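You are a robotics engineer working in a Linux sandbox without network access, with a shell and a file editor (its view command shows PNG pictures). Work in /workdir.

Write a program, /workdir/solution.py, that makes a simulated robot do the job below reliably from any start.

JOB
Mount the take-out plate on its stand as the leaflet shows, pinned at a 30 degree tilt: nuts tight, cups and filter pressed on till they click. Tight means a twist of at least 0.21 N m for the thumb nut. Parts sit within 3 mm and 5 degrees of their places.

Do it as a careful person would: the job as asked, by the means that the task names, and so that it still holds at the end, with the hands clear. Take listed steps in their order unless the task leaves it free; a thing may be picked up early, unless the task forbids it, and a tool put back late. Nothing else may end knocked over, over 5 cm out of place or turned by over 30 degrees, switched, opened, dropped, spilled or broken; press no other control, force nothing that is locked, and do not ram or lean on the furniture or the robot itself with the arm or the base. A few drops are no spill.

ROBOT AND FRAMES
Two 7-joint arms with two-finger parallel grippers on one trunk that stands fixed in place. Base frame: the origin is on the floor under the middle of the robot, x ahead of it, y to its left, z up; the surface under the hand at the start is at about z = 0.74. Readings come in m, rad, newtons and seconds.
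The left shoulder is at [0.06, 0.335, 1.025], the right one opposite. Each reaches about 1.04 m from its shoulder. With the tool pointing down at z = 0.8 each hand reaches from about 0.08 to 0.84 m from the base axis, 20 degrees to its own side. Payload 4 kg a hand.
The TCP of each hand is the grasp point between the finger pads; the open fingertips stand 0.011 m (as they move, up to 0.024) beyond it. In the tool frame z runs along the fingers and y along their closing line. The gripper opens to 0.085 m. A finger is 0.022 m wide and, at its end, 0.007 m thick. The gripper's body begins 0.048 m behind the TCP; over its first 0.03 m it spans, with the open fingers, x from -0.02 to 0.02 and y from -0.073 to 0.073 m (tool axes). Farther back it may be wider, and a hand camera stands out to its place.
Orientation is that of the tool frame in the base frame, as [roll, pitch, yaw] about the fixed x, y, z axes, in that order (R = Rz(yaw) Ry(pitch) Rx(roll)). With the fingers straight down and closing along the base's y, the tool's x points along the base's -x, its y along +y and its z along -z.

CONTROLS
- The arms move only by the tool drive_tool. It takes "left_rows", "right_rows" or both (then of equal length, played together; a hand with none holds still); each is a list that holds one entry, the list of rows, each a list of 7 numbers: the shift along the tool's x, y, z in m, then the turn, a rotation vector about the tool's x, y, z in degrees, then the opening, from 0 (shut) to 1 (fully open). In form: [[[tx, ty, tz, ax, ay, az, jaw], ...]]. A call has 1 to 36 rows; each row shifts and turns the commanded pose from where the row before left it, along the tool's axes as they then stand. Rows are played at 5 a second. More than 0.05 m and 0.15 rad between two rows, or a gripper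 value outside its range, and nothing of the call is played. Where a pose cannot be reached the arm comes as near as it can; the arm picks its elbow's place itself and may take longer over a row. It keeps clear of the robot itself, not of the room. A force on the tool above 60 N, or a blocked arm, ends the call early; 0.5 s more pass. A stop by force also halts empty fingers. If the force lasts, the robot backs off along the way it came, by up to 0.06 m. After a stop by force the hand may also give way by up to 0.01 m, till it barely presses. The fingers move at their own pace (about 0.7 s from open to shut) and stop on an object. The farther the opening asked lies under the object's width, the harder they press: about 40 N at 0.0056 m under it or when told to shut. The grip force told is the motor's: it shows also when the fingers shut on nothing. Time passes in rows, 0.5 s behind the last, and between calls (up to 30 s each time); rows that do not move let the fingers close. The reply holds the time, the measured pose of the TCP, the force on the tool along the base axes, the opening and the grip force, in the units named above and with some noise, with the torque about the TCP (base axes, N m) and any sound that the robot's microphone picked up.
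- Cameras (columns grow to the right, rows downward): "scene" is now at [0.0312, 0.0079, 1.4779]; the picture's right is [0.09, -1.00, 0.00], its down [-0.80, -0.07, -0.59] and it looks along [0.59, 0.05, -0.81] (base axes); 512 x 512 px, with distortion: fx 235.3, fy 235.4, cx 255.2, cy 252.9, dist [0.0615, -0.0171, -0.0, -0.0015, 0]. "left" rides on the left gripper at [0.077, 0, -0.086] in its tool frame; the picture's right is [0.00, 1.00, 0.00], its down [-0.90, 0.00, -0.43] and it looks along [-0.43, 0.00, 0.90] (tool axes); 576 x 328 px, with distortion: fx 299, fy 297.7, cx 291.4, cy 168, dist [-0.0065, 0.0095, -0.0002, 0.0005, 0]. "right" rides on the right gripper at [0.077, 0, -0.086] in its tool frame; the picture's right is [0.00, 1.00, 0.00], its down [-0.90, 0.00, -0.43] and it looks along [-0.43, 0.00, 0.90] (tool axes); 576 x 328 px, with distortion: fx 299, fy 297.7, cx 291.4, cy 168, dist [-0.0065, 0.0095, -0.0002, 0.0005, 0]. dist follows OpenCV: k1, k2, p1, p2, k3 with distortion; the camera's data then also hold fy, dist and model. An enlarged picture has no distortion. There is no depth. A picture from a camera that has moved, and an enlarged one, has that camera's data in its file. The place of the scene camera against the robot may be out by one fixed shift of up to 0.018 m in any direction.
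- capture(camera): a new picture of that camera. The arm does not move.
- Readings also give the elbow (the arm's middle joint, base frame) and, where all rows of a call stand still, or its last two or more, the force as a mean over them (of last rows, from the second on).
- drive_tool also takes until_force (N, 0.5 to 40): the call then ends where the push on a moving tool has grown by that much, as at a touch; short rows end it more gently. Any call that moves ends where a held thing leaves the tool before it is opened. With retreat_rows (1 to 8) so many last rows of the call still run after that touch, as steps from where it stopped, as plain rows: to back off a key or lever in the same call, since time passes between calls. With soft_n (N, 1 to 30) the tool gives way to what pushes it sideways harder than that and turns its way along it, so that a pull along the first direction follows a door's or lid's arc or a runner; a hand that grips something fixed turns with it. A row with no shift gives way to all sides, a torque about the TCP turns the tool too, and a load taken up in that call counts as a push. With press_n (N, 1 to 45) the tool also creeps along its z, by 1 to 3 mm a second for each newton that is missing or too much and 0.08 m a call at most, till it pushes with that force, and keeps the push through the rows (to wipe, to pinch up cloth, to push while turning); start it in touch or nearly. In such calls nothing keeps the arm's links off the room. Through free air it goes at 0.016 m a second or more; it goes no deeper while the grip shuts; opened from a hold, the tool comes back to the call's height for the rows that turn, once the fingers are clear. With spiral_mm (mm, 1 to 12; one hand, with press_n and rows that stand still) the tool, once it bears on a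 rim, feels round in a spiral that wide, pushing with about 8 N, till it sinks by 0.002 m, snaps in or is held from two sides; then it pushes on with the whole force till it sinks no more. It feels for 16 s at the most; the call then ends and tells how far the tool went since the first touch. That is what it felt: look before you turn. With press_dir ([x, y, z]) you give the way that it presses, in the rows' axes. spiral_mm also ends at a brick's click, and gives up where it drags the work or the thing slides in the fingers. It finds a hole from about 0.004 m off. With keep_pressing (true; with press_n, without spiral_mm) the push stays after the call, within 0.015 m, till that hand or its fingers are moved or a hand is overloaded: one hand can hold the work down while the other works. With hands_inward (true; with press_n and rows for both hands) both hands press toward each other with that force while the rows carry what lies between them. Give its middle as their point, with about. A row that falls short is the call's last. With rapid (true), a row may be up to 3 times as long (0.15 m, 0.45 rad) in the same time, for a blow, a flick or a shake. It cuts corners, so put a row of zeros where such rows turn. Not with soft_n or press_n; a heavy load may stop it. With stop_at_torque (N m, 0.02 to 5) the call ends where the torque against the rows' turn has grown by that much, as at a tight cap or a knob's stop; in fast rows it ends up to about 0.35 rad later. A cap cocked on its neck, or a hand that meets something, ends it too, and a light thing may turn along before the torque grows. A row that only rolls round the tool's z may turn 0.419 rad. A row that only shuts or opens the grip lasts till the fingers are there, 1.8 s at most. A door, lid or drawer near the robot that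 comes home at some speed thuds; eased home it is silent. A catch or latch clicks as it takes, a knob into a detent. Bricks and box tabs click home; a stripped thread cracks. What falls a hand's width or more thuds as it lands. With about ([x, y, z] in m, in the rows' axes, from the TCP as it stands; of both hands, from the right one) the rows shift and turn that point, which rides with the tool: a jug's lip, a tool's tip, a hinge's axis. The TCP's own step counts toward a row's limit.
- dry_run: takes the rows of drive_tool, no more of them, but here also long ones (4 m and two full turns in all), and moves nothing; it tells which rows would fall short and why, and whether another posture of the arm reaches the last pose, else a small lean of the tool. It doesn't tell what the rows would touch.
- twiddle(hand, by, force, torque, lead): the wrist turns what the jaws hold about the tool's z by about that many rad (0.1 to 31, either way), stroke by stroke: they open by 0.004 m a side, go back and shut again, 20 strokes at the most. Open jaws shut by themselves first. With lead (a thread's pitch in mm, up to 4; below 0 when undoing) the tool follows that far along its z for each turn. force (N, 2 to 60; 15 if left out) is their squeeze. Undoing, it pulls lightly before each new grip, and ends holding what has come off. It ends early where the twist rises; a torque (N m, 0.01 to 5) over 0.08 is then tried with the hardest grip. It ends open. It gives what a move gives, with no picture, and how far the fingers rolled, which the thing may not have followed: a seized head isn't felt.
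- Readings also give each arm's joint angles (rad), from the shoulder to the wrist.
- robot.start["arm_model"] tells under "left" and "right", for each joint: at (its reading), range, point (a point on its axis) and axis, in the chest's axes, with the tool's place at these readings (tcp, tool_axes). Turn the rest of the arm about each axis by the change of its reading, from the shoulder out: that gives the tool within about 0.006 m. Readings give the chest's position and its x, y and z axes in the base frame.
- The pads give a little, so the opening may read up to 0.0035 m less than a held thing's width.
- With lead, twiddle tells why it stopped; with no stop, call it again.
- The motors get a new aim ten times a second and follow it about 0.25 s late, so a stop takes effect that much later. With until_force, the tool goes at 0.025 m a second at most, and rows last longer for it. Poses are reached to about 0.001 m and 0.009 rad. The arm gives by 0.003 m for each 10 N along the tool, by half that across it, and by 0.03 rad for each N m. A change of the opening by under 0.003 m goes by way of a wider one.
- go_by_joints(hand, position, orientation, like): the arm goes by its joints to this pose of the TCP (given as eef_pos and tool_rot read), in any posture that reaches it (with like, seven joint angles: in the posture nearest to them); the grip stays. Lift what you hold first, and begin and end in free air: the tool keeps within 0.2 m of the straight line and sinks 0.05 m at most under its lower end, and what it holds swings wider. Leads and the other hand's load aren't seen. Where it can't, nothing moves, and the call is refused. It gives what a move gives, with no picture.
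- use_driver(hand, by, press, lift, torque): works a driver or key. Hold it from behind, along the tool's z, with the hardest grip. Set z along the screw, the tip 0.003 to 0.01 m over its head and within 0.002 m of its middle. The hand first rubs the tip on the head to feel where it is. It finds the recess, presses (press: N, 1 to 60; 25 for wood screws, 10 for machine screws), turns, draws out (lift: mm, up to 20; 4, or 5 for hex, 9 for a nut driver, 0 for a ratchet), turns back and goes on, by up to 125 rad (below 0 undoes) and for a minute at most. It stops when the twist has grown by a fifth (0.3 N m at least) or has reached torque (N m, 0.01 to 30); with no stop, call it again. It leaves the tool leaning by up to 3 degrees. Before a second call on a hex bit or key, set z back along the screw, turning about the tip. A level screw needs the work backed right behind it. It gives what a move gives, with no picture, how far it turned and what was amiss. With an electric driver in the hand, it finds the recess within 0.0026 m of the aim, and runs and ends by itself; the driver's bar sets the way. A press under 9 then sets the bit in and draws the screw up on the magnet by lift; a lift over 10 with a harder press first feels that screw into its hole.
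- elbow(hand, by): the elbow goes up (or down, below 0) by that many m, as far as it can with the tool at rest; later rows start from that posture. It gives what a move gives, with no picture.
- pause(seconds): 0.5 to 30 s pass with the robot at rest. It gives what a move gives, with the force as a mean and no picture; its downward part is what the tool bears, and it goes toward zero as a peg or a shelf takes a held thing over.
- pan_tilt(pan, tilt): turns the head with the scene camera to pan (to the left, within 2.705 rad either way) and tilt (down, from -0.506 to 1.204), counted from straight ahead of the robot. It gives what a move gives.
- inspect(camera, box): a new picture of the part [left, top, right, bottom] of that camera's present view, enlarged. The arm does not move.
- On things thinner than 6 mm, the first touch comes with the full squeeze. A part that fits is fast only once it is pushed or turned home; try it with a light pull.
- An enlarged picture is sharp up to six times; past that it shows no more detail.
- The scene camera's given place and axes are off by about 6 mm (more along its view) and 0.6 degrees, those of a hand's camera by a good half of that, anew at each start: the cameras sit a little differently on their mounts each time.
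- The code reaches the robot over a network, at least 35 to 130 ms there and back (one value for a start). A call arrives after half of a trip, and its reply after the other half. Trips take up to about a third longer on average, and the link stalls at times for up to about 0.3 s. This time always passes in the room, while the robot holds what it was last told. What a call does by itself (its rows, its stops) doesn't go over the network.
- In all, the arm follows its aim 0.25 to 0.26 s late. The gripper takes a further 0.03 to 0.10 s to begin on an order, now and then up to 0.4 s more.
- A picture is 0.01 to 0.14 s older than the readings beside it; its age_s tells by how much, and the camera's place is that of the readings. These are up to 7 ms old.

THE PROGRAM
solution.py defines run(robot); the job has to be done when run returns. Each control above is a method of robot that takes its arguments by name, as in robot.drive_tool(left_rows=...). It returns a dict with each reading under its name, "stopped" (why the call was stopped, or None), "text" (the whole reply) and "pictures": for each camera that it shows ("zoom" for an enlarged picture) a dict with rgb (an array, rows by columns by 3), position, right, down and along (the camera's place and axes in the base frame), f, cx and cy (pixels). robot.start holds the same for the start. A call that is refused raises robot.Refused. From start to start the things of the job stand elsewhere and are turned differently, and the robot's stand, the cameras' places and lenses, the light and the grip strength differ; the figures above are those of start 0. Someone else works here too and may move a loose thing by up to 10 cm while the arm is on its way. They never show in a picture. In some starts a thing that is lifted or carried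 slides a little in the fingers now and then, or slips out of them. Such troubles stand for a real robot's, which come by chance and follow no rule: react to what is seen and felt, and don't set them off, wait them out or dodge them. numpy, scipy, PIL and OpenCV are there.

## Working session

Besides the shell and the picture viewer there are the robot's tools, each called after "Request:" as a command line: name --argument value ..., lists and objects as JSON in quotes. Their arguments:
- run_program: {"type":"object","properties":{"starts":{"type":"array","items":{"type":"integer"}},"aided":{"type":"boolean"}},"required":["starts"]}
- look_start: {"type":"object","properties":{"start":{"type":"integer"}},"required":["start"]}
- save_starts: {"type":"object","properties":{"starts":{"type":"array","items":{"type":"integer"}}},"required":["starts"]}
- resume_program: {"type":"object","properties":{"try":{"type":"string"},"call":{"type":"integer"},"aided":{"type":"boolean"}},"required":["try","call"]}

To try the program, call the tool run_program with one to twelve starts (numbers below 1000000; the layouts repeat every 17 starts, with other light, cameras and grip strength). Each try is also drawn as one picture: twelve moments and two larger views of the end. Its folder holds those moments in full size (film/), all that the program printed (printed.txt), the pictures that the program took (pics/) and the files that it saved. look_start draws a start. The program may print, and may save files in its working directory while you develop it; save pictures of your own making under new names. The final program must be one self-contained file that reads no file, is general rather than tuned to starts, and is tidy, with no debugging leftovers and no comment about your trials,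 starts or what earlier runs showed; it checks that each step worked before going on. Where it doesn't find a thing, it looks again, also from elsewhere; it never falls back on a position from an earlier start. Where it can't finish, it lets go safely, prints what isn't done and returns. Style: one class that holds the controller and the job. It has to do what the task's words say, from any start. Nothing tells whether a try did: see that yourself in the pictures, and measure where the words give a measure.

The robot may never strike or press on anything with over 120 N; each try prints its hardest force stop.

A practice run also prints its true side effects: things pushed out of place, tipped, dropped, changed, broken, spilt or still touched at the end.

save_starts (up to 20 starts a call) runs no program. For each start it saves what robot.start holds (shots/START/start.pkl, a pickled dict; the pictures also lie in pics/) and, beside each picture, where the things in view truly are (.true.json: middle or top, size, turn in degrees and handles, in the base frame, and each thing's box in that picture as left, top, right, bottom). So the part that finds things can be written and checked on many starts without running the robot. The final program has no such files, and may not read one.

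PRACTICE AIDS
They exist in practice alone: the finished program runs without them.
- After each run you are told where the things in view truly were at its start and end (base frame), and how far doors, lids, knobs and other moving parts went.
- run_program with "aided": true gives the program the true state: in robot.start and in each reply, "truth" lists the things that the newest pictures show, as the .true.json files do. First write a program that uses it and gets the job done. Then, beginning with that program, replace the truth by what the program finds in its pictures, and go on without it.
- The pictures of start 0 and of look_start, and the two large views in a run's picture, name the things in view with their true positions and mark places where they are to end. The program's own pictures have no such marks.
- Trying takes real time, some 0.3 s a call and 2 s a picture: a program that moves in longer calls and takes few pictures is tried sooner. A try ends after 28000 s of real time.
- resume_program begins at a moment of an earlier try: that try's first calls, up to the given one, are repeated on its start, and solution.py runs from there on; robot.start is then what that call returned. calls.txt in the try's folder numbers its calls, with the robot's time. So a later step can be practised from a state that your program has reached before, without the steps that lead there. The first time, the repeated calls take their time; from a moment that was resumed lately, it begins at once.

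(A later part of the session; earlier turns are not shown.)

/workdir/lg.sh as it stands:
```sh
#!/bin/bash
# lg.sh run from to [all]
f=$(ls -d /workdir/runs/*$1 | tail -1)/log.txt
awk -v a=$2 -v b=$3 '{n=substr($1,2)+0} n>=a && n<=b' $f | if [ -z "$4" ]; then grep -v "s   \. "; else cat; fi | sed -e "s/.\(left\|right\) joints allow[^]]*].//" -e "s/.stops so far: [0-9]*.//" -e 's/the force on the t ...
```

Request:
run_program --starts '[25,31,23,30,20,27,51,18,19,22,24,28]' --aided true

```text
start 25: the program ran to its end; ended at 1685 s after 631 calls; force stops 0; side effects: none; picture: runs/018_start25/film.png
truly, at the start (base frame, m): take-out plate middle [0.283, 0.351, 0.763], turned -86.0 degrees; locating dowel middle [0.238, -0.045, 0.757], turned -80.0 degrees; locating dowel middle [0.353, -0.423, 0.757], turned -130.0 degrees; index pin middle [0.261, -0.228, 0.75], turned 177.0 degrees; bellows cup middle [0.421, 0.452, 0.753], turned -180.0 degrees; bellows cup middle [0.558, 0.36, 0.753], turned -122.0 degrees; bellows cup middle [0.37, 0.284, 0.753], turned 74.0 degrees; bellows cup middle [0.5, 0.316, 0.763], turned 37.0 degrees; bellows cup middle [0.411, 0.273, 0.763], turned -172.0 degrees; bellows cup middle [0.571, 0.205, 0.753], turned 41.0 degrees; thumb nut middle [0.335, -0.231, 0.748], turned 9.0 degrees; thumb nut middle [0.393, -0.347, 0.748], turned -118.0 degrees; vacuum filter middle [0.383, -0.225, 0.754], turned 95.0 degrees; tilt cradle middle [0.4, 0.002, 0.833], turned to -0.0 degrees (shut 0.0, open 60.0); cup board middle [0.455, 0.32, 0.749], turned -90.0 degrees; leaflet middle [0.724, -0.072, 0.873], turned -101.0 degrees
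truly, at the end (base frame, m): take-out plate middle [0.396, 0.0, 0.841], turned -90.0 degrees; locating dowel middle [0.398, 0.073, 0.837], turned 60.0 degrees; locating dowel middle [0.398, -0.073, 0.837], turned 125.0 degrees; index pin middle [0.352, -0.169, 0.807], turned 6.0 degrees; bellows cup middle [0.419, -0.102, 0.871], turned 67.0 degrees; bellows cup middle [0.358, -0.103, 0.836], turned 145.0 degrees; bellows cup middle [0.389, 0.104, 0.853], turned 175.0 degrees; bellows cup middle [0.419, 0.104, 0.871], turned 124.0 degrees; bellows cup middle [0.358, 0.103, 0.836], turned -110.0 degrees; bellows cup middle [0.389, -0.102, 0.853], turned 11.0 degrees; thumb nut middle [0.394, -0.042, 0.846], turned -69.0 degrees; thumb nut middle [0.394, 0.042, 0.846], turned -117.0 degrees; vacuum filter middle [0.388, 0.0, 0.854], turned -157.0 degrees
truly, parts that move: tilt cradle turns from 0 (shut) to 60 (open) degrees: -0 at the start, -0 to 30.1 on the way, 29.9 at the end
The plate is mounted.

start 31: the program ran to its end; ended at 1389 s after 519 calls; force stops 0; side effects: none; picture: runs/018_start31/film.png
truly, at the start (base frame, m): take-out plate middle [0.231, 0.601, 0.763], turned -39.0 degrees; locating dowel middle [0.455, 0.363, 0.757], turned -155.0 degrees; locating dowel middle [0.781, 0.275, 0.757], turned 59.0 degrees; bellows cup middle [0.319, 0.831, 0.753], turned 124.0 degrees; bellows cup middle [0.339, 0.621, 0.753], turned 140.0 degrees; bellows cup middle [0.436, 0.828, 0.753], turned -27.0 degrees; bellows cup middle [0.572, 0.576, 0.753], turned -145.0 degrees; bellows cup middle [0.506, 0.653, 0.753], turned 51.0 degrees; thumb nut middle [0.798, 0.102, 0.748], turned 163.0 degrees; thumb nut middle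 [1.003, 0.203, 0.748], turned 21.0 degrees; vacuum filter middle [0.905, 0.093, 0.754], turned -69.0 degrees; tilt cradle middle [0.565, 0.426, 0.833], turned to -0.0 degrees (shut 0.0, open 60.0); cup board middle [0.378, 0.689, 0.749], turned -45.0 degrees; plate rest middle [0.231, 0.601, 0.746], turned -39.0 degrees
truly, at the end (base frame, m): take-out plate middle [0.563, 0.422, 0.841], turned 134.0 degrees; locating dowel middle [0.613, 0.37, 0.841], turned 57.0 degrees; index pin middle [0.651, 0.271, 0.807], turned 53.0 degrees; bellows cup middle [0.486, 0.491, 0.855], turned -62.0 degrees; bellows cup middle [0.651, 0.364, 0.871], turned -28.0 degrees; bellows cup middle [0.464, 0.47, 0.837], turned 125.0 degrees; bellows cup middle [0.608, 0.322, 0.836], turned -86.0 degrees; bellows cup middle [0.508, 0.512, 0.872], turned -110.0 degrees; bellows cup middle [0.629, 0.343, 0.853], turned -79.0 degrees; thumb nut middle [0.532, 0.45, 0.846], turned 62.0 degrees; thumb nut middle [0.591, 0.39, 0.846], turned -49.0 degrees; vacuum filter middle [0.558, 0.417, 0.854], turned 127.0 degrees; plate rest middle [0.231, 0.601, 0.746], turned -39.0 degrees; cup board middle [0.378, 0.689, 0.749], turned -45.0 degrees
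truly, parts that move: tilt cradle turns from 0 (shut) to 60 (open) degrees: -0 at the start, -0 to 30.1 on the way, 30 at the end
The plate is mounted.

start 23: the program ran to its end; ended at 1111 s after 384 calls; force stops 0; side effects: none; picture: runs/018_start23/film.png
truly, at the start (base frame, m): take-out plate middle [0.38, 0.34, 0.763], turned -87.0 degrees; locating dowel middle [0.388, -0.218, 0.757], turned 124.0 degrees; locating dowel middle [0.658, -0.24, 0.757], turned 23.0 degrees; index pin middle [0.512, -0.239, 0.75], turned 171.0 degrees; bellows cup middle [0.496, 0.373, 0.763], turned 29.0 degrees; bellows cup middle [0.536, 0.445, 0.753], turned 129.0 degrees; bellows cup middle [0.523, 0.308, 0.763], turned -89.0 degrees; bellows cup middle [0.676, 0.371, 0.753], turned -161.0 degrees; bellows cup middle [0.524, 0.248, 0.763], turned -89.0 degrees; bellows cup middle [0.648, 0.317, 0.753], turned 45.0 degrees; thumb nut middle [0.568, -0.204, 0.748], turned 21.0 degrees; thumb nut middle [0.49, -0.358, 0.748], turned -118.0 degrees; vacuum filter middle [0.352, -0.375, 0.754], turned 161.0 degrees; tilt cradle middle [0.5, 0.002, 0.833], turned to -0.0 degrees (shut 0.0, open 60.0); cup board middle [0.553, 0.309, 0.749], turned -89.0 degrees; plate rest middle [0.38, 0.34, 0.746], turned -87.0 degrees
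truly, at the end (base frame, m): take-out plate middle [0.496, 0.001, 0.841], turned -90.0 degrees; locating dowel middle [0.498, -0.072, 0.837], turned -30.0 degrees; locating dowel middle [0.498, 0.073, 0.837], turned 71.0 degrees; index pin middle [0.452, -0.169, 0.807], turned 146.0 degrees; bellows cup middle [0.489, 0.104, 0.853], turned -64.0 degrees; bellows cup middle [0.489, -0.102, 0.853], turned 9.0 degrees; bellows cup middle [0.458, 0.104, 0.836], turned -179.0 degrees; bellows cup middle [0.519, -0.102, 0.871], turned 90.0 degrees; bellows cup middle [0.519, 0.104, 0.871], turned -116.0 degrees; bellows cup middle [0.458, -0.102, 0.836], turned 38.0 degrees; thumb nut middle [0.494, 0.042, 0.846], turned 79.0 degrees; thumb nut middle [0.494, -0.042, 0.846], turned -37.0 degrees; vacuum filter middle [0.488, 0.001, 0.854], turned -135.0 degrees
truly, parts that move: tilt cradle turns from 0 (shut) to 60 (open) degrees: -0 at the start, -0 to 30.2 on the way, 30 at the end
The plate is mounted.

start 30: the program ran to its end; ended at 1584 s after 559 calls; force stops 0; side effects: none; picture: runs/018_start30/film.png
truly, at the start (base frame, m): take-out plate middle [0.666, -0.113, 0.763], turned -136.0 degrees; locating dowel middle [0.536, -0.602, 0.757], turned 120.0 degrees; locating dowel middle [0.49, -0.661, 0.757], turned -50.0 degrees; index pin middle [0.31, -0.596, 0.75], turned 125.0 degrees; bellows cup middle [0.791, -0.103, 0.753], turned 42.0 degrees; bellows cup middle [0.893, -0.403, 0.753], turned 56.0 degrees; bellows cup middle [0.773, -0.178, 0.753], turned -60.0 degrees; bellows cup middle [0.865, -0.382, 0.75], turned 40.0 degrees; bellows cup middle [0.672, -0.27, 0.753], turned -43.0 degrees; bellows cup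 middle [0.775, -0.358, 0.763], turned 38.0 degrees; thumb nut middle [0.204, -0.551, 0.748], turned -70.0 degrees; vacuum filter middle [0.213, -0.639, 0.754], turned 73.0 degrees; tilt cradle middle [0.532, -0.458, 0.833], turned to -0.0 degrees (shut 0.0, open 60.0); plate rest middle [0.666, -0.113, 0.746], turned -136.0 degrees; dowel holder middle [0.325, -0.75, 0.752], turned -135.0 degrees
truly, at the end (base frame, m): take-out plate middle [0.528, -0.456, 0.841], turned -135.0 degrees; locating dowel middle [0.478, -0.51, 0.837], turned -113.0 degrees; locating dowel middle [0.581, -0.407, 0.837], turned 0.0 degrees; index pin middle [0.377, -0.545, 0.807], turned 100.0 degrees; bellows cup middle [0.574, -0.357, 0.836], turned 110.0 degrees; bellows cup middle [0.429, -0.502, 0.836], turned -150.0 degrees; bellows cup middle [0.596, -0.378, 0.854], turned 13.0 degrees; bellows cup middle [0.471, -0.545, 0.871], turned -54.0 degrees; bellows cup middle [0.617, -0.4, 0.871], turned -102.0 degrees; bellows cup middle [0.45, -0.524, 0.853], turned -54.0 degrees; thumb nut middle [0.556, -0.426, 0.846], turned 59.0 degrees; thumb nut middle [0.496, -0.485, 0.846], turned 99.0 degrees; vacuum filter middle [0.523, -0.451, 0.854], turned -80.0 degrees; dowel holder middle [0.325, -0.75, 0.752], turned -135.0 degrees
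truly, parts that move: tilt cradle turns from 0 (shut) to 60 (open) degrees: -0 at the start, -0 to 30.2 on the way, 30 at the end
The plate is mounted.

start 20: the program ran to its end; ended at 1331 s after 465 calls; force stops 0; side effects: none; picture: runs/018_start20/film.png
truly, at the start (base frame, m): take-out plate middle [0.38, 0.374, 0.763], turned -100.0 degrees; locating dowel middle [0.492, -0.359, 0.757], turned 63.0 degrees; locating dowel middle [0.607, -0.209, 0.757], turned -7.0 degrees; index pin middle [0.338, -0.241, 0.75], turned -157.0 degrees; bellows cup middle [0.48, 0.405, 0.753], turned -20.0 degrees; bellows cup middle [0.568, 0.432, 0.753], turned -91.0 degrees; bellows cup middle [0.53, 0.301, 0.763], turned 8.0 degrees; bellows cup middle [0.679, 0.327, 0.753], turned -169.0 degrees; bellows cup middle [0.432, 0.207, 0.753], turned 90.0 degrees; bellows cup middle [0.732, 0.272, 0.753], turned 52.0 degrees; thumb nut middle [0.504, -0.244, 0.748], turned -177.0 degrees; thumb nut middle [0.404, -0.443, 0.748], turned 21.0 degrees; vacuum filter middle [0.319, -0.412, 0.754], turned -132.0 degrees; tilt cradle middle [0.5, 0.002, 0.833], turned to -0.0 degrees (shut 0.0, open 60.0); plate rest middle [0.38, 0.374, 0.746], turned -100.0 degrees; cup board middle [0.555, 0.32, 0.749], turned -90.0 degrees
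truly, at the end (base frame, m): take-out plate middle [0.496, -0.001, 0.841], turned -91.0 degrees; locating dowel middle [0.498, -0.073, 0.837], turned -81.0 degrees; index pin middle [0.452, -0.169, 0.807], turned 7.0 degrees; bellows cup middle [0.49, 0.102, 0.854], turned -122.0 degrees; bellows cup middle [0.46, 0.103, 0.837], turned 179.0 degrees; bellows cup middle [0.521, 0.102, 0.872], turned 42.0 degrees; bellows cup middle [0.457, -0.103, 0.835], turned -155.0 degrees; bellows cup middle [0.488, -0.104, 0.853], turned 69.0 degrees; bellows cup middle [0.518, -0.104, 0.87], turned -24.0 degrees; thumb nut middle [0.494, 0.042, 0.846], turned -116.0 degrees; thumb nut middle [0.494, -0.042, 0.846], turned 117.0 degrees; vacuum filter middle [0.489, -0.001, 0.854], turned -60.0 degrees
truly, parts that move: tilt cradle turns from 0 (shut) to 60 (open) degrees: -0 at the start, -0 to 30.2 on the way, 30 at the end
The plate is mounted.

start 27: the program ran to its end; ended at 1541 s after 512 calls; force stops 0; side effects: none; picture: runs/018_start27/film.png
truly, at the start (base frame, m): take-out plate middle [0.501, 0.368, 0.763], turned -83.0 degrees; locating dowel middle [0.601, -0.417, 0.757], turned -148.0 degrees; locating dowel middle [0.712, -0.174, 0.757], turned -123.0 degrees; index pin middle [0.598, -0.237, 0.75], turned -141.0 degrees; bellows cup middle [0.622, 0.409, 0.763], turned -72.0 degrees; bellows cup middle [0.691, 0.482, 0.75], turned -146.0 degrees; bellows cup middle [0.634, 0.365, 0.763], turned 42.0 degrees; bellows cup middle [0.802, 0.276, 0.753], turned -58.0 degrees; bellows cup middle [0.718, 0.128, 0.753], turned -129.0 degrees; bellows cup middle [0.709, 0.045, 0.753], turned 131.0 degrees; thumb nut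 middle [0.535, -0.218, 0.748], turned 11.0 degrees; thumb nut middle [0.667, -0.214, 0.748], turned -151.0 degrees; vacuum filter middle [0.519, -0.345, 0.754], turned -1.0 degrees; tilt cradle middle [0.6, 0.002, 0.833], turned to -0.0 degrees (shut 0.0, open 60.0); plate rest middle [0.475, 0.343, 0.746], turned -81.0 degrees; dowel holder middle [0.66, -0.35, 0.752], turned -90.0 degrees
truly, at the end (base frame, m): take-out plate middle [0.596, 0.0, 0.841], turned -90.0 degrees; locating dowel middle [0.598, -0.072, 0.837], turned 64.0 degrees; index pin middle [0.552, -0.169, 0.807], turned 145.0 degrees; bellows cup middle [0.619, 0.103, 0.872], turned -137.0 degrees; bellows cup middle [0.619, -0.103, 0.871], turned -20.0 degrees; bellows cup middle [0.589, -0.103, 0.853], turned -8.0 degrees; bellows cup middle [0.558, -0.103, 0.836], turned -177.0 degrees; bellows cup middle [0.558, 0.103, 0.836], turned -137.0 degrees; bellows cup middle [0.589, 0.103, 0.853], turned -41.0 degrees; thumb nut middle [0.594, 0.042, 0.846], turned 71.0 degrees; thumb nut middle [0.594, -0.042, 0.846], turned -105.0 degrees; vacuum filter middle [0.588, 0.0, 0.854], turned 76.0 degrees
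truly, parts that move: tilt cradle turns from 0 (shut) to 60 (open) degrees: -0 at the start, -0 to 30.1 on the way, 30 at the end
The plate is mounted.

start 51: the program ran to its end; ended at 2638 s after 1009 calls; force stops 0; side effects: none; picture: runs/018_start51/film.png
truly, at the start (base frame, m): take-out plate middle [0.491, 0.375, 0.763], turned 102.0 degrees; locating dowel middle [0.439, -0.393, 0.757], turned 22.0 degrees; locating dowel middle [0.72, -0.21, 0.757], turned -126.0 degrees; index pin middle [0.507, -0.297, 0.75], turned 154.0 degrees; bellows cup middle [0.623, 0.387, 0.763], turned -90.0 degrees; bellows cup middle [0.734, 0.405, 0.75], turned 96.0 degrees; bellows cup middle [0.655, 0.307, 0.763], turned 101.0 degrees; bellows cup middle [0.808, 0.243, 0.753], turned 85.0 degrees; bellows cup middle [0.602, 0.225, 0.75], turned 9.0 degrees; bellows cup middle [0.693, 0.19, 0.753], turned 159.0 degrees; thumb nut middle [0.614, -0.265, 0.748], turned 172.0 degrees; thumb nut middle [0.726, -0.449, 0.748], turned -11.0 degrees; vacuum filter middle [0.541, -0.426, 0.754], turned -138.0 degrees; plate rest middle [0.504, 0.343, 0.746], turned -90.0 degrees; tilt cradle middle [0.6, 0.002, 0.833], turned to -0.0 degrees (shut 0.0, open 60.0); cup board middle [0.653, 0.327, 0.749], turned -90.0 degrees
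truly, at the end (base frame, m): take-out plate middle [0.596, 0.001, 0.841], turned 90.0 degrees; index pin middle [0.552, -0.169, 0.807], turned 7.0 degrees; bellows cup middle [0.588, 0.104, 0.853], turned -180.0 degrees; bellows cup middle [0.589, -0.102, 0.853], turned 9.0 degrees; bellows cup middle [0.558, 0.104, 0.836], turned -137.0 degrees; bellows cup middle [0.558, -0.102, 0.836], turned -34.0 degrees; bellows cup middle [0.619, 0.104, 0.871], turned -59.0 degrees; thumb nut middle [0.594, 0.042, 0.846], turned -102.0 degrees; thumb nut middle [0.594, -0.042, 0.846], turned 61.0 degrees; vacuum filter middle [0.588, 0.001, 0.854], turned -52.0 degrees
truly, parts that move: tilt cradle turns from 0 (shut) to 60 (open) degrees: -0 at the start, -0 to 30.2 on the way, 30.1 at the end
Giving up: there were too many setbacks.
Not done: rear right cup.

start 18: the program ran to its end; ended at 1142 s after 383 calls; force stops 0; side effects: none; picture: runs/018_start18/film.png
truly, at the start (base frame, m): take-out plate middle [0.393, 0.389, 0.762], turned 91.0 degrees; locating dowel middle [0.678, -0.211, 0.757], turned -74.0 degrees; locating dowel middle [0.538, -0.253, 0.757], turned 62.0 degrees; index pin middle [0.435, -0.26, 0.75], turned -174.0 degrees; bellows cup middle [0.61, 0.477, 0.753], turned 99.0 degrees; bellows cup middle [0.673, 0.427, 0.753], turned 40.0 degrees; bellows cup middle [0.52, 0.375, 0.753], turned -139.0 degrees; bellows cup middle [0.689, 0.354, 0.753], turned 176.0 degrees; bellows cup middle [0.517, 0.284, 0.753], turned 125.0 degrees; bellows cup middle [0.635, 0.26, 0.763], turned -90.0 degrees; thumb nut middle [0.482, -0.392, 0.748], turned -78.0 degrees; thumb nut middle [0.597, -0.477, 0.748],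 turned 10.0 degrees; vacuum filter middle [0.447, -0.445, 0.754], turned -91.0 degrees; tilt cradle middle [0.55, 0.002, 0.833], turned to -0.0 degrees (shut 0.0, open 60.0); plate rest middle [0.435, 0.33, 0.746], turned -90.0 degrees; cup board middle [0.605, 0.32, 0.749], turned -90.0 degrees
truly, at the end (base frame, m): take-out plate middle [0.546, 0.001, 0.841], turned 90.0 degrees; locating dowel middle [0.548, -0.073, 0.837], turned 78.0 degrees; index pin middle [0.502, -0.169, 0.807], turned 145.0 degrees; bellows cup middle [0.569, 0.104, 0.871], turned 116.0 degrees; bellows cup middle [0.539, -0.102, 0.853], turned 43.0 degrees; bellows cup middle [0.539, 0.104, 0.853], turned 127.0 degrees; bellows cup middle [0.508, -0.102, 0.836], turned 160.0 degrees; bellows cup middle [0.508, 0.104, 0.836], turned 23.0 degrees; bellows cup middle [0.569, -0.102, 0.871], turned -89.0 degrees; thumb nut middle [0.544, 0.042, 0.846], turned -8.0 degrees; thumb nut middle [0.544, -0.042, 0.846], turned 84.0 degrees; vacuum filter middle [0.538, 0.001, 0.854], turned -1.0 degrees
truly, parts that move: tilt cradle turns from 0 (shut) to 60 (open) degrees: -0 at the start, -0 to 30.1 on the way, 30 at the end
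The plate is mounted.

start 19: the program ran to its end; ended at 1158 s after 393 calls; force stops 0; side effects: none; picture: runs/018_start19/film.png
truly, at the start (base frame, m): take-out plate middle [0.607, -0.17, 0.763], turned -134.0 degrees; locating dowel middle [0.128, -0.828, 0.757], turned 57.0 degrees; locating dowel middle [0.29, -0.888, 0.757], turned -179.0 degrees; index pin middle [0.319, -0.603, 0.75], turned 145.0 degrees; bellows cup middle [0.783, -0.13, 0.753], turned 14.0 degrees; bellows cup middle [0.797, -0.285, 0.763], turned 154.0 degrees; bellows cup middle [0.699, -0.428, 0.753], turned 52.0 degrees; bellows cup middle [0.664, -0.454, 0.753], turned -15.0 degrees; bellows cup middle [0.726, -0.393, 0.763], turned 36.0 degrees; thumb nut middle [0.385, -0.743, 0.748], turned 145.0 degrees; thumb nut middle [0.205, -0.821, 0.748], turned -90.0 degrees; vacuum filter middle [0.149, -0.603, 0.754], turned -122.0 degrees; plate rest middle [0.607, -0.17, 0.746], turned -134.0 degrees; dowel holder middle [0.29, -0.785, 0.752], turned -135.0 degrees
truly, at the end (base frame, m): take-out plate middle [0.492, -0.492, 0.841], turned -135.0 degrees; locating dowel middle [0.442, -0.546, 0.837], turned -165.0 degrees; locating dowel middle [0.545, -0.442, 0.837], turned -27.0 degrees; index pin middle [0.342, -0.581, 0.807], turned 99.0 degrees; bellows cup middle [0.436, -0.581, 0.871], turned -149.0 degrees; bellows cup middle [0.414, -0.56, 0.853], turned 36.0 degrees; bellows cup middle [0.538, -0.393, 0.836], turned 128.0 degrees; bellows cup middle [0.393, -0.538, 0.836], turned -68.0 degrees; bellows cup middle [0.581, -0.435, 0.871], turned -7.0 degrees; bellows cup middle [0.56, -0.414, 0.853], turned -156.0 degrees;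 thumb nut middle [0.52, -0.461, 0.846], turned -134.0 degrees; thumb nut middle [0.461, -0.52, 0.846], turned 61.0 degrees; vacuum filter middle [0.487, -0.487, 0.854], turned -47.0 degrees; dowel holder middle [0.29, -0.785, 0.752], turned -135.0 degrees
truly, parts that move: tilt cradle turns from 0 (shut) to 60 (open) degrees: -0 at the start, -0 to 30.1 on the way, 30 at the end
The plate is mounted.

start 22: the program ran to its end; ended at 1318 s after 451 calls; force stops 0; side effects: none; picture: runs/018_start22/film.png
truly, at the start (base frame, m): take-out plate middle [0.16, 0.605, 0.763], turned -21.0 degrees; locating dowel middle [0.477, 0.295, 0.757], turned 136.0 degrees; index pin middle [0.658, 0.286, 0.75], turned -91.0 degrees; bellows cup middle [0.256, 0.69, 0.753], turned 143.0 degrees; bellows cup middle [0.308, 0.635, 0.753], turned -170.0 degrees; bellows cup middle [0.335, 0.738, 0.763], turned 92.0 degrees; bellows cup middle [0.361, 0.555, 0.753], turned -71.0 degrees; bellows cup middle [0.526, 0.711, 0.753], turned 172.0 degrees; thumb nut middle [0.693, 0.206, 0.748], turned 26.0 degrees; thumb nut middle [0.918, 0.232, 0.748], turned 151.0 degrees; vacuum filter middle [0.744, 0.098, 0.754], turned -161.0 degrees; tilt cradle middle [0.529, 0.461, 0.833], turned to -0.0 degrees (shut 0.0, open 60.0); cup board middle [0.343, 0.725, 0.749], turned -45.0 degrees
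truly, at the end (base frame, m): take-out plate middle [0.527, 0.457, 0.841], turned -45.0 degrees; locating dowel middle [0.581, 0.407, 0.837], turned -131.0 degrees; index pin middle [0.616, 0.306, 0.807], turned -170.0 degrees; bellows cup middle [0.449, 0.524, 0.853], turned 17.0 degrees; bellows cup middle [0.574, 0.357, 0.836], turned 172.0 degrees; bellows cup middle [0.471, 0.546, 0.871], turned -174.0 degrees; bellows cup middle [0.595, 0.378, 0.854], turned -35.0 degrees; bellows cup middle [0.617, 0.4, 0.871], turned 102.0 degrees; thumb nut middle [0.556, 0.426, 0.846], turned -36.0 degrees; thumb nut middle [0.496, 0.485, 0.846], turned -19.0 degrees; vacuum filter middle [0.522, 0.451, 0.854], turned 98.0 degrees; plate rest middle [0.168, 0.622, 0.746], turned -35.0 degrees; cup board middle [0.343, 0.725, 0.749], turned -45.0 degrees
truly, parts that move: tilt cradle turns from 0 (shut) to 60 (open) degrees: -0 at the start, -0 to 30.2 on the way, 30 at the end
The plate is mounted.

start 24: the program ran to its end; ended at 1317 s after 491 calls; force stops 0; side effects: none; picture: runs/018_start24/film.png
truly, at the start (base frame, m): take-out plate middle [0.475, 0.448, 0.763], turned -98.0 degrees; locating dowel middle [0.618, -0.146, 0.757], turned 175.0 degrees; locating dowel middle [0.806, -0.238, 0.757], turned 119.0 degrees; index pin middle [0.464, -0.097, 0.75], turned -160.0 degrees; bellows cup middle [0.634, 0.565, 0.753], turned -130.0 degrees; bellows cup middle [0.839, 0.464, 0.753], turned -60.0 degrees; bellows cup middle [0.592, 0.402, 0.763], turned 152.0 degrees; bellows cup middle [0.758, 0.439, 0.75], turned 73.0 degrees; bellows cup middle [0.629, 0.364, 0.763], turned 43.0 degrees; bellows cup middle [0.744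, 0.348, 0.753], turned -56.0 degrees; thumb nut middle [0.558, -0.097, 0.748], turned 144.0 degrees; thumb nut middle [0.574, -0.241, 0.748], turned -3.0 degrees; vacuum filter middle [0.573, -0.312, 0.754], turned 4.0 degrees; plate rest middle [0.475, 0.448, 0.746], turned -98.0 degrees; tilt cradle middle [0.6, 0.102, 0.833], turned to -0.0 degrees (shut 0.0, open 60.0); cup board middle [0.638, 0.393, 0.749], turned -83.0 degrees
truly, at the end (base frame, m): take-out plate middle [0.596, 0.101, 0.841], turned -90.0 degrees; locating dowel middle [0.598, 0.173, 0.837], turned -107.0 degrees; locating dowel middle [0.598, 0.027, 0.837], turned -103.0 degrees; index pin middle [0.552, -0.069, 0.807], turned 7.0 degrees; bellows cup middle [0.619, 0.203, 0.871], turned -86.0 degrees; bellows cup middle [0.558, -0.002, 0.836], turned 107.0 degrees; bellows cup middle [0.589, 0.203, 0.853], turned -28.0 degrees; bellows cup middle [0.619, -0.002, 0.871], turned 110.0 degrees; bellows cup middle [0.558, 0.204, 0.836], turned -66.0 degrees; bellows cup middle [0.589, -0.002, 0.853], turned -173.0 degrees; thumb nut middle [0.594, 0.058, 0.846], turned -157.0 degrees; thumb nut middle [0.594, 0.142, 0.846], turned 29.0 degrees; vacuum filter middle [0.588, 0.101, 0.854], turned 67.0 degrees
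truly, parts that move: tilt cradle turns from 0 (shut) to 60 (open) degrees: -0 at the start, -0 to 30.1 on the way, 30 at the end
The plate is mounted.

start 28: the program ran to its end; ended at 1334 s after 483 calls; force stops 0; side effects: none; picture: runs/018_start28/film.png
truly, at the start (base frame, m): take-out plate middle [0.495, 0.302, 0.763], turned -83.0 degrees; locating dowel middle [0.458, -0.087, 0.757], turned 164.0 degrees; locating dowel middle [0.583, -0.413, 0.757], turned 42.0 degrees; index pin middle [0.457, -0.185, 0.75], turned 148.0 degrees; bellows cup middle [0.577, 0.491, 0.753], turned -74.0 degrees; bellows cup middle [0.639, 0.466, 0.753], turned -41.0 degrees; bellows cup middle [0.555, 0.329, 0.753], turned 19.0 degrees; bellows cup middle [0.78, 0.326, 0.75], turned 59.0 degrees; bellows cup middle [0.633, 0.27, 0.763], turned -139.0 degrees; bellows cup middle [0.727, 0.159, 0.753], turned -4.0 degrees; thumb nut middle [0.535, -0.284, 0.748], turned -52.0 degrees; thumb nut middle [0.756, -0.41, 0.748], turned 40.0 degrees; vacuum filter middle [0.438, -0.313, 0.754], turned 79.0 degrees; tilt cradle middle [0.6, 0.002, 0.833], turned to -0.0 degrees (shut 0.0, open 60.0); dowel holder middle [0.66, -0.35, 0.752], turned -90.0 degrees; plate rest middle [0.484, 0.325, 0.746], turned -72.0 degrees
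truly, at the end (base frame, m): take-out plate middle [0.596, 0.0, 0.841], turned 90.0 degrees; locating dowel middle [0.598, -0.073, 0.837], turned 75.0 degrees; index pin middle [0.552, -0.169, 0.807], turned 3.0 degrees; bellows cup middle [0.589, -0.103, 0.853], turned -76.0 degrees; bellows cup middle [0.619, 0.103, 0.871], turned -157.0 degrees; bellows cup middle [0.588, 0.103, 0.853], turned 71.0 degrees; bellows cup middle [0.619, -0.103, 0.871], turned -68.0 degrees; bellows cup middle [0.558, 0.103, 0.836], turned 84.0 degrees; bellows cup middle [0.558, -0.103, 0.836], turned -34.0 degrees; thumb nut middle [0.594, 0.042, 0.846], turned 7.0 degrees; thumb nut middle [0.594, -0.042, 0.846], turned 106.0 degrees; vacuum filter middle [0.588, 0.0, 0.854], turned 151.0 degrees
truly, parts that move: tilt cradle turns from 0 (shut) to 60 (open) degrees: -0 at the start, -0 to 30.1 on the way, 30 at the end
The plate is mounted.
```

```bash
cd /workdir; ./an.sh 018 | uniq -f 3 | grep -v " again \| hold " | cut -c1-215
```

```text
== 018_start18 The plate is mounted.
  #383 1142s FINAL 30.0 pin 0.8/93 pla 1.1/30 nut 0.3/30 nut 0.3/30 dow 1.3/30 dow 0.8/30 fil 1.4/30 cup 1.2/30 cup 1.4/30 cup 1.2/27 cup 1.2/30 cup 1.4/30 cup 1.2/30
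  #383 1142s END real 909 cpu 79 30.08 [-0.5  0.4] [0.9 0.3]
== 018_start19 The plate is mounted.
  #39 103s Setback: the cradle stands at 34 degrees.
  #393 1158s FINAL 30.0 pin 0.8/93 pla 0.7/30 nut 0.3/30 nut 0.3/30 dow 0.9/30 dow 0.8/30 fil 0.3/30 cup 0.9/30 cup 0.8/30 cup 1.2/30 cup 0.9/30 cup 0.8/29 cup 0.7/30
  #393 1158s END real 927 cpu 83 33.88 30.16 30.06 [-1.   0.4] [-1.7  0.4]
== 018_start20 The plate is mounted.
  #64 141s ! go_by_joints the robot refused a move (it found no way there; nothing moved) S [-311.6 -669.1 399.8]
  #64 141s Setback: the robot refused a move (it found no way there; nothing moved).
  #310 992s ! drive_tool the cup slipped out of the fingers S [-82.5 -100.1 104.5]
  #311 992s LOST [(array([179.6, 326.7, 13.]), 0), (array([-111.1, -45.7, 10.]), 90), (array([232.5, 271.6, 13.]), 0)]
  #374 1138s ! drive_tool the cup slipped out of the fingers S [-122. -65.3 80.]
  #375 1138s LOST [(array([-129.1, -15.6, 10.]), 90), (array([232.5, 271.6, 13.]), 0)]
  #465 1331s FINAL 30.0 pin 0.8/93 pla 1.1/30 nut 0.3/30 nut 0.3/30 dow 0.8/30 dow 0.8/31 fil 1.0/30 cup 1.3/31 cup 1.4/32 cup 2.0/31 cup 1.7/30 cup 2.2/31 cup 2.2/30
  #465 1331s END real 1107 cpu 110 30.12 [-0.9  0.8] [1.  0.5]
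== 018_start22 The plate is mounted.
  #24 83s Setback: the left camera's pictures do not fit the stand.
  #451 1318s FINAL 30.0 pin 0.7/93 pla 0.7/30 nut 0.3/30 nut 0.8/30 dow 146.5/30 dow 0.8/30 fil 1.2/30 cup 1.5/31 cup 0.8/29 cup 0.7/30 cup 1.6/29 cup 1.2/27 cup 1.1/30
  #451 1318s END real 1033 cpu 99 30.01 [-1.1  0.3] [-1.6  0.2]
== 018_start23 The plate is mounted.
  #384 1111s FINAL 30.0 pin 0.8/93 pla 1.1/30 nut 0.3/30 nut 0.3/30 dow 0.8/30 dow 1.3/30 fil 1.4/30 cup 1.2/30 cup 1.4/30 cup 1.2/30 cup 1.2/30 cup 1.4/30 cup 1.2/27
  #384 1111s END real 829 cpu 79 30.1 [-0.7  0.6] [-1.   0.6]
== 018_start24 The plate is mounted.
  #109 209s Setback: no loose plate is to be seen.
  #491 1317s FINAL 30.0 pin 0.8/93 pla 1.1/30 nut 0.3/30 nut 0.3/30 dow 0.8/31 dow 0.8/30 fil 1.4/30 cup 0.7/30 cup 1.4/29 cup 0.6/29 cup 1.2/30 cup 1.4/28 cup 1.2/30
  #491 1317s END real 1059 cpu 105 30.02 [-0.7  0.6] [-0.4  0.8]
== 018_start25 The plate is mounted.
  #139 480s ! drive_tool the thumb nut slipped out of the fingers S [-65.3 -231.8 90.1]
  #140 480s LOST [(array([-84.9, -190.2, 8.]), 180)]
  #159 523s Setback: the fingers did not close on the part.
  #248 720s ! go_by_joints the robot refused a move (it found no way there; nothing moved) S [-80.3 -294.9 125.8]
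  #248 720s Setback: the robot refused a move (it found no way there; nothing moved).
  #301 1010s ! drive_tool the dowel slipped out of the fingers S [-47.7 -340.4 119.9]
  #302 1010s LOST [(array([-161.9, -45.2, 17.]), 0), (array([6.1, -366.1, 7.]), 90)]
  #375 1161s ! drive_tool the dowel slipped out of the fingers S [-78.4 -436.2 172.]
  #376 1161s LOST [(array([-179.8, -582.2, 7.1]), 90)]
  #631 1685s FINAL 29.9 pin 0.8/93 pla 0.5/30 nut 0.3/30 nut 0.3/30 dow 0.8/30 dow 0.8/30 fil 1.0/30 cup 1.2/29 cup 0.9/30 cup 1.2/30 cup 1.2/30 cup 0.9/30 cup 1.2/28
  #631 1685s END real 1359 cpu 151 29.83 [-0.6  0.5] [-0.9  0.4]
== 018_start27 The plate is mounted.
  #281 1050s Setback: the cup is no longer where it was.
  #512 1541s FINAL 30.0 pin 0.8/93 pla 0.5/30 nut 0.3/30 nut 0.3/30 dow 0.8/30 dow 1.3/30 fil 1.0/30 cup 0.7/30 cup 0.9/30 cup 1.0/25 cup 0.7/30 cup 0.9/30 cup 0.6/30
  #512 1541s END real 1221 cpu 123 29.69 [-0.9  0.9] [0.7 0.9]
== 018_start28 The plate is mounted.
  #88 214s ! drive_tool the plate slipped out of the fingers S [-105.4 302.4 90.5]
  #89 214s LOST [(array([-104.9, 301. , 23.]), 0)]
  #370 1115s ! drive_tool the cup slipped out of the fingers S [126.6 159.4 93.9]
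  #371 1115s LOST [(array([180.1, 325.9, 10.]), 90), (array([127.1, 159. , 13.]), 0)]
  #410 1194s ! drive_tool the cup slipped out of the fingers S [-16.8 263.1 68.4]
  #411 1194s LOST [(array([5.1, 309. , 20.]), 90)]
  #483 1334s FINAL 30.0 pin 0.8/93 pla 0.5/30 nut 0.3/30 nut 0.3/30 dow 0.8/30 dow 0.8/30 fil 1.0/30 cup 1.4/31 cup 0.9/30 cup 0.6/30 cup 0.7/30 cup 0.9/30 cup 0.6/28
  #483 1334s END real 1087 cpu 116 29.86 [-1.2  0.7] [-0.8  1.1]
== 018_start30 The plate is mounted.
  #197 820s ! drive_tool the dowel slipped out of the fingers S [104.4 -97.2 108.4]
  #198 820s LOST [(array([94.9, -109.1, 7.]), 90)]
  #214 853s Setback: the fingers did not close on the part.
  #229 887s Setback: the fingers did not close on the part.
  #383 1223s ! drive_tool the cup slipped out of the fingers S [-54.7 233.9 94.7]
  #384 1223s LOST [(array([216.2, 296.8, 13.]), 0), (array([181.5, 291.9, 10.]), 90), (array([-39. , 233.7, 13.]), 0), (array([101. , 245.1, 23.]), 0)]
  #448 1362s ! drive_tool the cup slipped out of the fingers S [-107.1 209.7 93.4]
  #449 1362s LOST [(array([216.2, 296.8, 13.]), 0), (array([40.9, 199.1, 10.]), 90)]
  #559 1584s FINAL 30.0 pin 1.4/93 pla 1.6/30 nut 0.8/30 nut 0.3/30 dow 0.8/30 dow 1.1/30 fil 1.4/30 cup 1.8/29 cup 1.2/30 cup 1.1/30 cup 1.4/30 cup 2.0/29 cup 1.7/30
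  #559 1584s END real 1292 cpu 138 30.21 [1.  0.9] [-0.6  0.8]
== 018_start31 The plate is mounted.
  #226 648s Setback: the right thumb nut is not in its place.
  #295 949s Setback: the right dowel did not go home.
  #519 1389s FINAL 30.0 pin 1.4/93 pla 0.7/30 nut 0.8/30 nut 0.3/30 dow 1.5/29 dow 5.1/33 fil 0.8/30 cup 2.3/31 cup 2.4/31 cup 1.9/31 cup 2.4/29 cup 1.8/28 cup 1.9/28
  #519 1389s END real 1155 cpu 118 30.09 [-0.3  0.8] [-0.9  0.8]
== 018_start51 Giving up: there were too many setbacks. | Not done: rear right cup.
  #115 269s ! drive_tool the thumb nut slipped out of the fingers S [-121.1 -62.1 67.8]
  #116 269s LOST [(array([-109.1, -105.2, 14.]), 90), (array([125.7, -449.4, 8.]), 0)]
  #217 821s Setback: the left dowel did not go home.
  #260 912s ! drive_tool the dowel slipped out of the fingers S [-160.5 -393.5 109.9]
  #261 912s LOST [(array([-148.3, -397.2, 7.]), 90)]
  #276 944s Setback: the fingers did not close on the part.
  #447 1315s ! drive_tool the cup slipped out of the fingers S [55.8 306.8 104.2]
  #448 1315s LOST [(array([134.2, 404.6, 10.]), 90), (array([68.1, 285.7, 20.]), 90), (array([208.1, 242.6, 13.]), 0), (array([2.1, 224.7, 10.]), 90), (array([93.1, 189.6, 13.]), 0)]
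  #549 1540s Setback: the cup is no longer where it was.
  #657 1761s Setback: no hand can take the cup where it lies.
  #1007 2633s Setback: no loose cup is to be seen.
  #1009 2638s FINAL 30.1 pin 0.8/93 pla 1.1/30 nut 0.3/30 nut 0.3/30 unseen unseen fil 1.4/30 cup 1.7/31 cup 1.4/31 cup 1.2/29 cup 1.2/30 cup 1.4/28 cup 35.5/30
  #1009 2638s END real 1988 cpu 287 29.6 [-1.  1.]
```

```bash
cd /workdir && grep -h STEP runs/018_start27/log.txt | sed -n 13,19p | cut -c1-60; a=$(grep "STEP 15" runs/018_start27/log.txt | cut -d' ' -f1 | tr -d '#'); b=$(grep "STEP 16" runs/018_start27/log.txt | cut -d' ' -f1 | tr -d '#'); ./lg.sh 018_start27 $((b-16)) $b all | cut -c1-180; grep "seated cup" runs/018_start27/log.txt | sed -e 's/  */ /g' | tail -6 | cut -c1-190
```

```text
#269 1022s STEP 13 mount ['middle left cup'] real 701 cpu 57
#325 1141s STEP 14 mount ['front left cup'] real 820 cpu 73
#393 1299s STEP 15 mount ['rear left cup'] real 968 cpu 97
#416 1354s STEP 16 mount ['middle right cup'] real 1028 cpu 
#439 1403s STEP 17 mount ['front right cup'] real 1080 cpu 1
#463 1452s STEP 18 mount ['rear right cup'] real 1132 cpu 11
#487 1501s STEP 19 press_pin [] real 1185 cpu 121
#401 1316s examine cup S [22.9 409.1 23.5] tilt 0.0 score 1.09 err [0.4 0.4 0.5] truetilt 0 
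#401 1316s plan left final [inf 4.] lean 15 part in tool [4.8 0. 34.2]
#402 1322s . drive l [606.3 416.1 861.8] F [0.1 -0.5 -0.1] gap 30.2 
#403 1329s . go_by l [625.8 411.6 843.6] F [0.3 0.5 0.4] gap 30.2 
#404 1329s again cup S [22.9 408.8 23.5] tilt 0.0 score 1.25 moved [0.2 0.3 0. 0. -0. -0.] err [0.3 0.1 0.5] truetilt 0 priorerr [0.4 0.4 0.5] 
#405 1331s . drive l [625.8 410.9 814.3] F [0.3 0.9 0.7] gap 30.2 
#406 1333s . drive l [626.7 411.9 784.2] F [0.6 -0.2 0.1] gap 30.2 {'until_force': 6} 
#407 1334s . drive l [626.6 411.9 783.9] F [0.8 0.4 0.5] gap 21.4 
#408 1336s . drive l [625.8 411.7 844.4] F [-0.1 0.7 -0.1] gap 21.4 
#409 1343s . drive l [586.7 100.3 937.9] F [-0.8 0.7 -1.] gap 21.4 
#410 1343s hold cup S [-6.7 102.6 178.] tilt 30.1 score 0.60 moved [0. 0. 0. 0. -0. -0.] err [-0. 0.3 0.9] truetilt 30 priorerr [-0. 0.3 0.9] 
#411 1346s . drive l [602.4 101.3 909.5] F [0. -0.3 -0.2] gap 21.4 {'until_force': 5} 
#412 1348s . drive l [610.2 100.6 895.2] F [-0.3 0.1 -1.5] gap 21.1 {'until_force': 5} ['stopped in row 11: FORCE
#412 1348s in [-1.5 0.3 -4.8 -0.1 -0.2 0.1] 
#413 1351s . drive l [614.2 99.7 891.5] F [-8.2 1.4 8.8] gap 19.9 {'press_n': 12} ['heard: snap']
#413 1351s in [1.6 0.2 -0.3 -0.1 -0.1 0.1] clicked
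#414 1352s . drive l [614.2 99.7 891.6] F [-0.4 0.4 0.4] gap 26.3 
#415 1354s . drive l [588.9 100.6 933.8] F [-0.7 0.2 -0.4] gap 26.3 
#416 1354s seated cup S [19.3 102.1 131.7] tilt 25.3 score 0.60 moved [-1. -0.2 0.7 2.9 4.9 -0.] err [0.1 -0.6 -0.3] truetilt 24 priorerr [0.3 0.3 -0.9] ((0.93), (3.1))
#416 1354s STEP 16 mount ['middle right cup'] real 1028 cpu 106
#505 1534s seated cup S [-11. 102.9 113.6] tilt 29.4 score 0.62 moved [-0.3 0. 0.1 0.5 0.6 -0. ] err [-0.2 0.2 0.6] truetilt 30 priorerr [0. 0.3 0.6] (np.float64(0.88), np.float64(0.5))
#506 1534s seated cup S [-41.4 103. 96. ] tilt 30.0 score 0.65 moved [-0.3 0.2 0.1 0.8 0. 0. ] err [0.4 0.2 0. ] truetilt 30 priorerr [0.7 0.2 0.1] (np.float64(0.77), np.float64(0.6))
#507 1534s seated cup S [ 19.7 102.8 131.9] tilt 25.2 score 0.63 moved [-0.6 0.4 0.7 2.3 4.8 -0. ] err [ 0.5 0.1 -0.1] truetilt 25 priorerr [ 0.3 0.3 -0.9] (np.float64(0.92), np.float64(2.9)
#508 1534s seated cup S [ -11.1 -102.9 114. ] tilt 29.9 score 0.65 moved [-0.2 0.1 0.5 0.2 0.1 -0. ] err [-0.2 0.3 1. ] truetilt 30 priorerr [0.2 0.3 0.6] (np.float64(0.92), np.float64(0.6))
#509 1534s seated cup S [ -41.4 -102.9 96.5] tilt 29.6 score 0.61 moved [-0.2 0.1 0.5 0.2 0.4 -0. ] err [0.6 0.3 0.5] truetilt 30 priorerr [0.9 0.2 0.1] (np.float64(0.83), np.float64(0.6))
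#510 1534s seated cup S [ 19.2 -102.8 131.5] tilt 29.6 score 0.80 moved [-0.3 0.1 0.5 -0.2 0.4 0. ] err [0.1 0.5 0.5] truetilt 30 priorerr [0.5 0.3 0.1] (np.float64(0.93), np.float64(0.6))
```

```bash
cd /workdir && ./lg.sh 018_start31 196 228 | cut -c1-170;  ./lg.sh 018_start31 262 330 all | grep -v go_by | cut -c1-170
```

```text
#196 587s again thumb nut S [-40.2 -369.2 8.5] tilt 0.1 score 1.09 moved [0.1 -0.1 -0. -0. -0. -0.] err [-0.4 0.1 0.5] truetilt 0 priorerr [-0.3 0.1 0.5] 
#202 596s hold thumb nut S [-130.9 -430.4 69.2] tilt 0.2 score 0.64 moved [0. -0. 0. -0. 0. -0.] err [-0. 0.3 -0.2] truetilt 0 priorerr [-0. 0.3 -0.2] 
#213 620s examine thumb nut S [-129.7 -430.1 8.5] tilt 0.1 score 1.14 err [0.5 -0.3 0.5] truetilt 0 
#213 620s plan left rest [-160. -340. 0.] up 1 [inf inf 13.9 13.1] lean 15 part in tool [-2.8 0. 28.5]
#216 630s again thumb nut S [-129.8 -429.9 8.5] tilt 0.1 score 1.15 moved [0.3 0. 0. -0. -0. -0.] err [0.3 -0.1 0.5] truetilt 0 priorerr [0.5 -0.3 0.5] 
#222 638s hold thumb nut S [-161.2 -339.9 68.] tilt 1.2 score 0.50 moved [-1. -0. -0.3 0. 0.9 -0.] err [-0.2 -0.4 -0.1] truetilt 1 priorerr [-1. -0.4 -0.6] 
#226 648s Setback: the right thumb nut is not in its place.
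#262 883s . drive l [775.5 295.3 876.3] F [0.4 0.1 -0.4] gap 24.5 
#264 885s again dowel S [46.5 -258.6 17.] tilt 0.0 score 0.88 moved [-0.1 0.2 -0. 0. -0. 0.] err [0.6 -0.3 0.] truetilt 0 priorerr [0.4 -0.2 0.] 
#265 886s . drive l [775.2 272.3 817.3] F [-0.4 -0.2 0.6] gap 24.5 
#266 888s . drive l [775.9 272.9 787.6] F [0.1 -0.6 0.] gap 24.5 {'until_force': 6} 
#267 890s . drive l [776. 272.9 787.8] F [0.1 0.2 -0.4] gap 14.0 
#268 891s . drive l [775.7 272.6 848.3] F [-0.1 0. 1.] gap 14.0 
#269 899s . drive l [484.2 436.7 920.4] F [0. 0.3 0.1] gap 14.0 
#270 899s hold dowel S [-33.4 72.2 153.7] tilt 29.9 score 0.48 moved [0. 0. 0. -0. -0. 0.] err [0.4 0.2 0.6] truetilt 29 priorerr [0.4 0.2 0.6] 
#271 901s . drive l [495.5 449.8 888.9] F [0.7 -0.3 0.2] gap 14.0 {'until_force': 5} 
#272 903s . drive l [499.8 453.5 879.7] F [-0.8 -0.4 1.2] gap 14.0 {'until_force': 5} ['stopped in row 8: FORCE
#272 903s in [4.6 -0. -17.2 0. 0.1 0.2] 
#273 911s . drive l [506.9 461.7 863.8] F [0.5 -1.1 -0.8] gap 14.0 {'press_n': 12, 'spiral_mm': 4} ['the left tool went since the first touch: [0.007, 0.008, -0.0159]', '
#273 911s in [0.4 1.4 1.5 0.8 -0.1 0.1] 
#274 912s . drive l [506.9 461.7 863.8] F [-0.1 -0.1 -0.1] gap 19.4 
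#275 913s . drive l [484.1 440. 917.7] F [0.8 0.3 0.5] gap 19.4 
#276 913s seated dowel S [0.2 73.3 96.7] tilt 29.8 score 0.42 moved [1. 0.4 -1.6 0.5 0.2 0.] err [0.8 0.2 -1.3] truetilt 29 priorerr [-0.2 -1.2 -0.4] ((0.48), (1.9))
#276 913s STEP 11 mount ['right dowel'] real 657 cpu 57
#278 917s . drive l [446. 367.6 878.1] F [-0.2 0.5 0.1] gap 85.2 
#283 925s examine dowel S [-121.5 35. 17.] tilt 0.1 score 0.98 err [0. 0. 0.] truetilt 0 
#283 925s plan left final [5.4 3.] lean 0 part in tool [0. 0. 48.5]
#284 930s . drive l [465.2 363.5 878.2] F [0.1 -0.1 -0.2] gap 24.1 
#286 931s again dowel S [-121.4 34.9 17.] tilt 0.1 score 0.93 moved [-0.1 -0.1 -0. -0. -0. -0.] err [0.1 0.1 0.] truetilt 0 priorerr [0. 0. 0.] 
#287 932s . drive l [455.4 361.9 818.5] F [-0.5 -0.5 -0.3] gap 24.1 
#288 935s . drive l [456. 362.1 788.1] F [0.1 0.3 -0.8] gap 24.1 {'until_force': 6} 
#289 936s . drive l [456.1 362. 788.1] F [-1.1 0.2 0.3] gap 13.7 
#290 938s . drive l [455.8 362.3 848.9] F [0.2 0.1 -0.4] gap 13.7 
#291 942s . drive l [583.2 338.5 919.] F [-0.2 0.9 -0.3] gap 13.5 
#292 942s hold dowel S [-32.9 -72.2 152.] tilt 29.8 score 0.62 moved [0. 0. 0. 0. 0. 0.] err [0.3 -0.4 0.2] truetilt 31 priorerr [0.3 -0.4 0.2] 
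#293 944s . drive l [594.9 350.4 890.4] F [-0.4 -0.4 -0.5] gap 13.5 {'until_force': 5} 
#294 946s . drive l [599.6 353.4 878.8] F [-0.4 -0.3 0.1] gap 13.5 {'until_force': 5} ['stopped in row 9: FORCE
#294 946s in [0.2 0.8 -16.9 -0.2 0. -0.2] 
#295 949s . drive l [603.4 355.9 871.8] F [-0.7 -1.7 0.4] gap 13.5 {'press_n': 12, 'spiral_mm': 4} ['the left tool went since the first touch: [0.003, 0.0028, -0.0071]', 
#295 949s in [1.2 0.4 -8.7 -0.5 -0.2 -0.] 
#295 949s Setback: the right dowel did not go home.
#296 950s . drive l [581.3 333.5 925.6] F [0.9 -0.9 -0.4] gap 13.5 
#297 955s . drive l [547.2 221. 848.6] F [0.2 0.6 0.3] gap 13.5 
#298 955s hold dowel S [-157.6 -130. 77.5] tilt 0.2 score 0.55 moved [-0. 0. 0. -0. 0. -0.] err [0.3 0.1 0.5] truetilt 2 priorerr [0.3 0.1 0.5] 
#299 957s . drive l [546.1 219.5 817.4] F [-0.2 -0.8 -0.1] gap 13.5 {'until_force': 4} 
#300 962s . drive l [545.8 219.7 788.1] F [-0.3 0.3 0.3] gap 13.5 {'until_force': 4} ['stopped in row 22: FORCE
#301 963s . drive l [545.8 219.7 788.] F [0. 0.5 0.4] gap 19.7 
#302 965s . drive l [546.4 220.6 849.9] F [0. 0.5 0.5] gap 19.7 
#304 967s . drive l [557. 219. 874.] F [0.7 0.3 -0.3] gap 85.4 
#309 975s examine dowel S [-160.5 -129. 17.] tilt 0.1 score 0.98 err [-0.4 -0.4 0.] truetilt 0 
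#309 975s plan left final [5.7 3.6] lean 0 part in tool [0. 0. 48.5]
#310 980s . drive l [534.1 225.2 878.3] F [0. 0.6 -0.8] gap 24.4 
#312 982s again dowel S [-160.4 -128.8 17.] tilt 0.1 score 0.98 moved [-0.2 -0.1 -0. -0. -0. 0.] err [-0.5 -0.2 0.] truetilt 0 priorerr [-0.4 -0.4 0.] 
#313 984s . drive l [542.8 220.2 818.6] F [0.7 -0.5 0.4] gap 24.4 
#314 986s . drive l [543.3 219.5 788.2] F [0.3 0.7 0.] gap 24.4 {'until_force': 6} 
#315 987s . drive l [543.6 219.4 788.6] F [-0.5 0.1 0.7] gap 14.2 
#316 988s . drive l [542.5 220.2 847.2] F [-0.3 0.3 -0.6] gap 14.2 
#317 994s . drive l [583. 339. 921.3] F [0.4 -0.8 -0.5] gap 14.2 
#318 994s hold dowel S [-32.3 -73. 153.9] tilt 30.0 score 0.63 moved [0. -0. 0. -0. -0. 0.] err [-1. -0.2 0.2] truetilt 30 priorerr [-1. -0.2 0.2] 
#319 997s . drive l [593.7 350.1 891.2] F [-0.5 0.4 -0.8] gap 14.2 {'until_force': 5} 
#320 999s . drive l [598.4 354.5 879.] F [0. -0.1 0.1] gap 14.2 {'until_force': 5} ['stopped in row 9: FORCE
#320 999s in [-0. 0.8 -16.7 -0. -0.1 -0.1] 
#321 1010s . drive l [601.6 361.4 866.5] F [-0.9 0.7 -1.7] gap 14.2 {'press_n': 12, 'spiral_mm': 4} ['the left tool went since the first touch: [0.0001, 0.0043, -0.0057]'
#321 1010s in [-2.6 0.8 -2.3 -0. 0.5 0.5] 
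#322 1011s . drive l [601.6 361.3 867.8] F [0.9 -0.3 0.1] gap 21.0 
#323 1013s . drive l [579.5 338.5 922.2] F [0.3 -0.1 0.2] gap 21.0 
#324 1013s seated dowel S [-2.7 -72.6 98.] tilt 29.7 score 0.18 moved [-0.9 0.3 1. -0.3 0.3 0.] err [2.1 1.2 -3.] truetilt 33 priorerr [3.2 1.7 -3.4] ((0.62), (1.4))
#326 1021s . drive l [570.1 370.7 945.] F [0.3 -0.4 0.4] gap 85.1 
#328 1021s seated dowel S [-3.7 -72.4 98.] tilt 30.9 score 0.42 moved [-1.5 0.6 1.4 0.1 -0.9 -0.] err [1.2 0.6 -3.] truetilt 33 priorerr [3.2 1.7 -3.4] ((0.77), (2.2))
#328 1021s STEP 12 mount ['filter'] real 773 cpu 70
```

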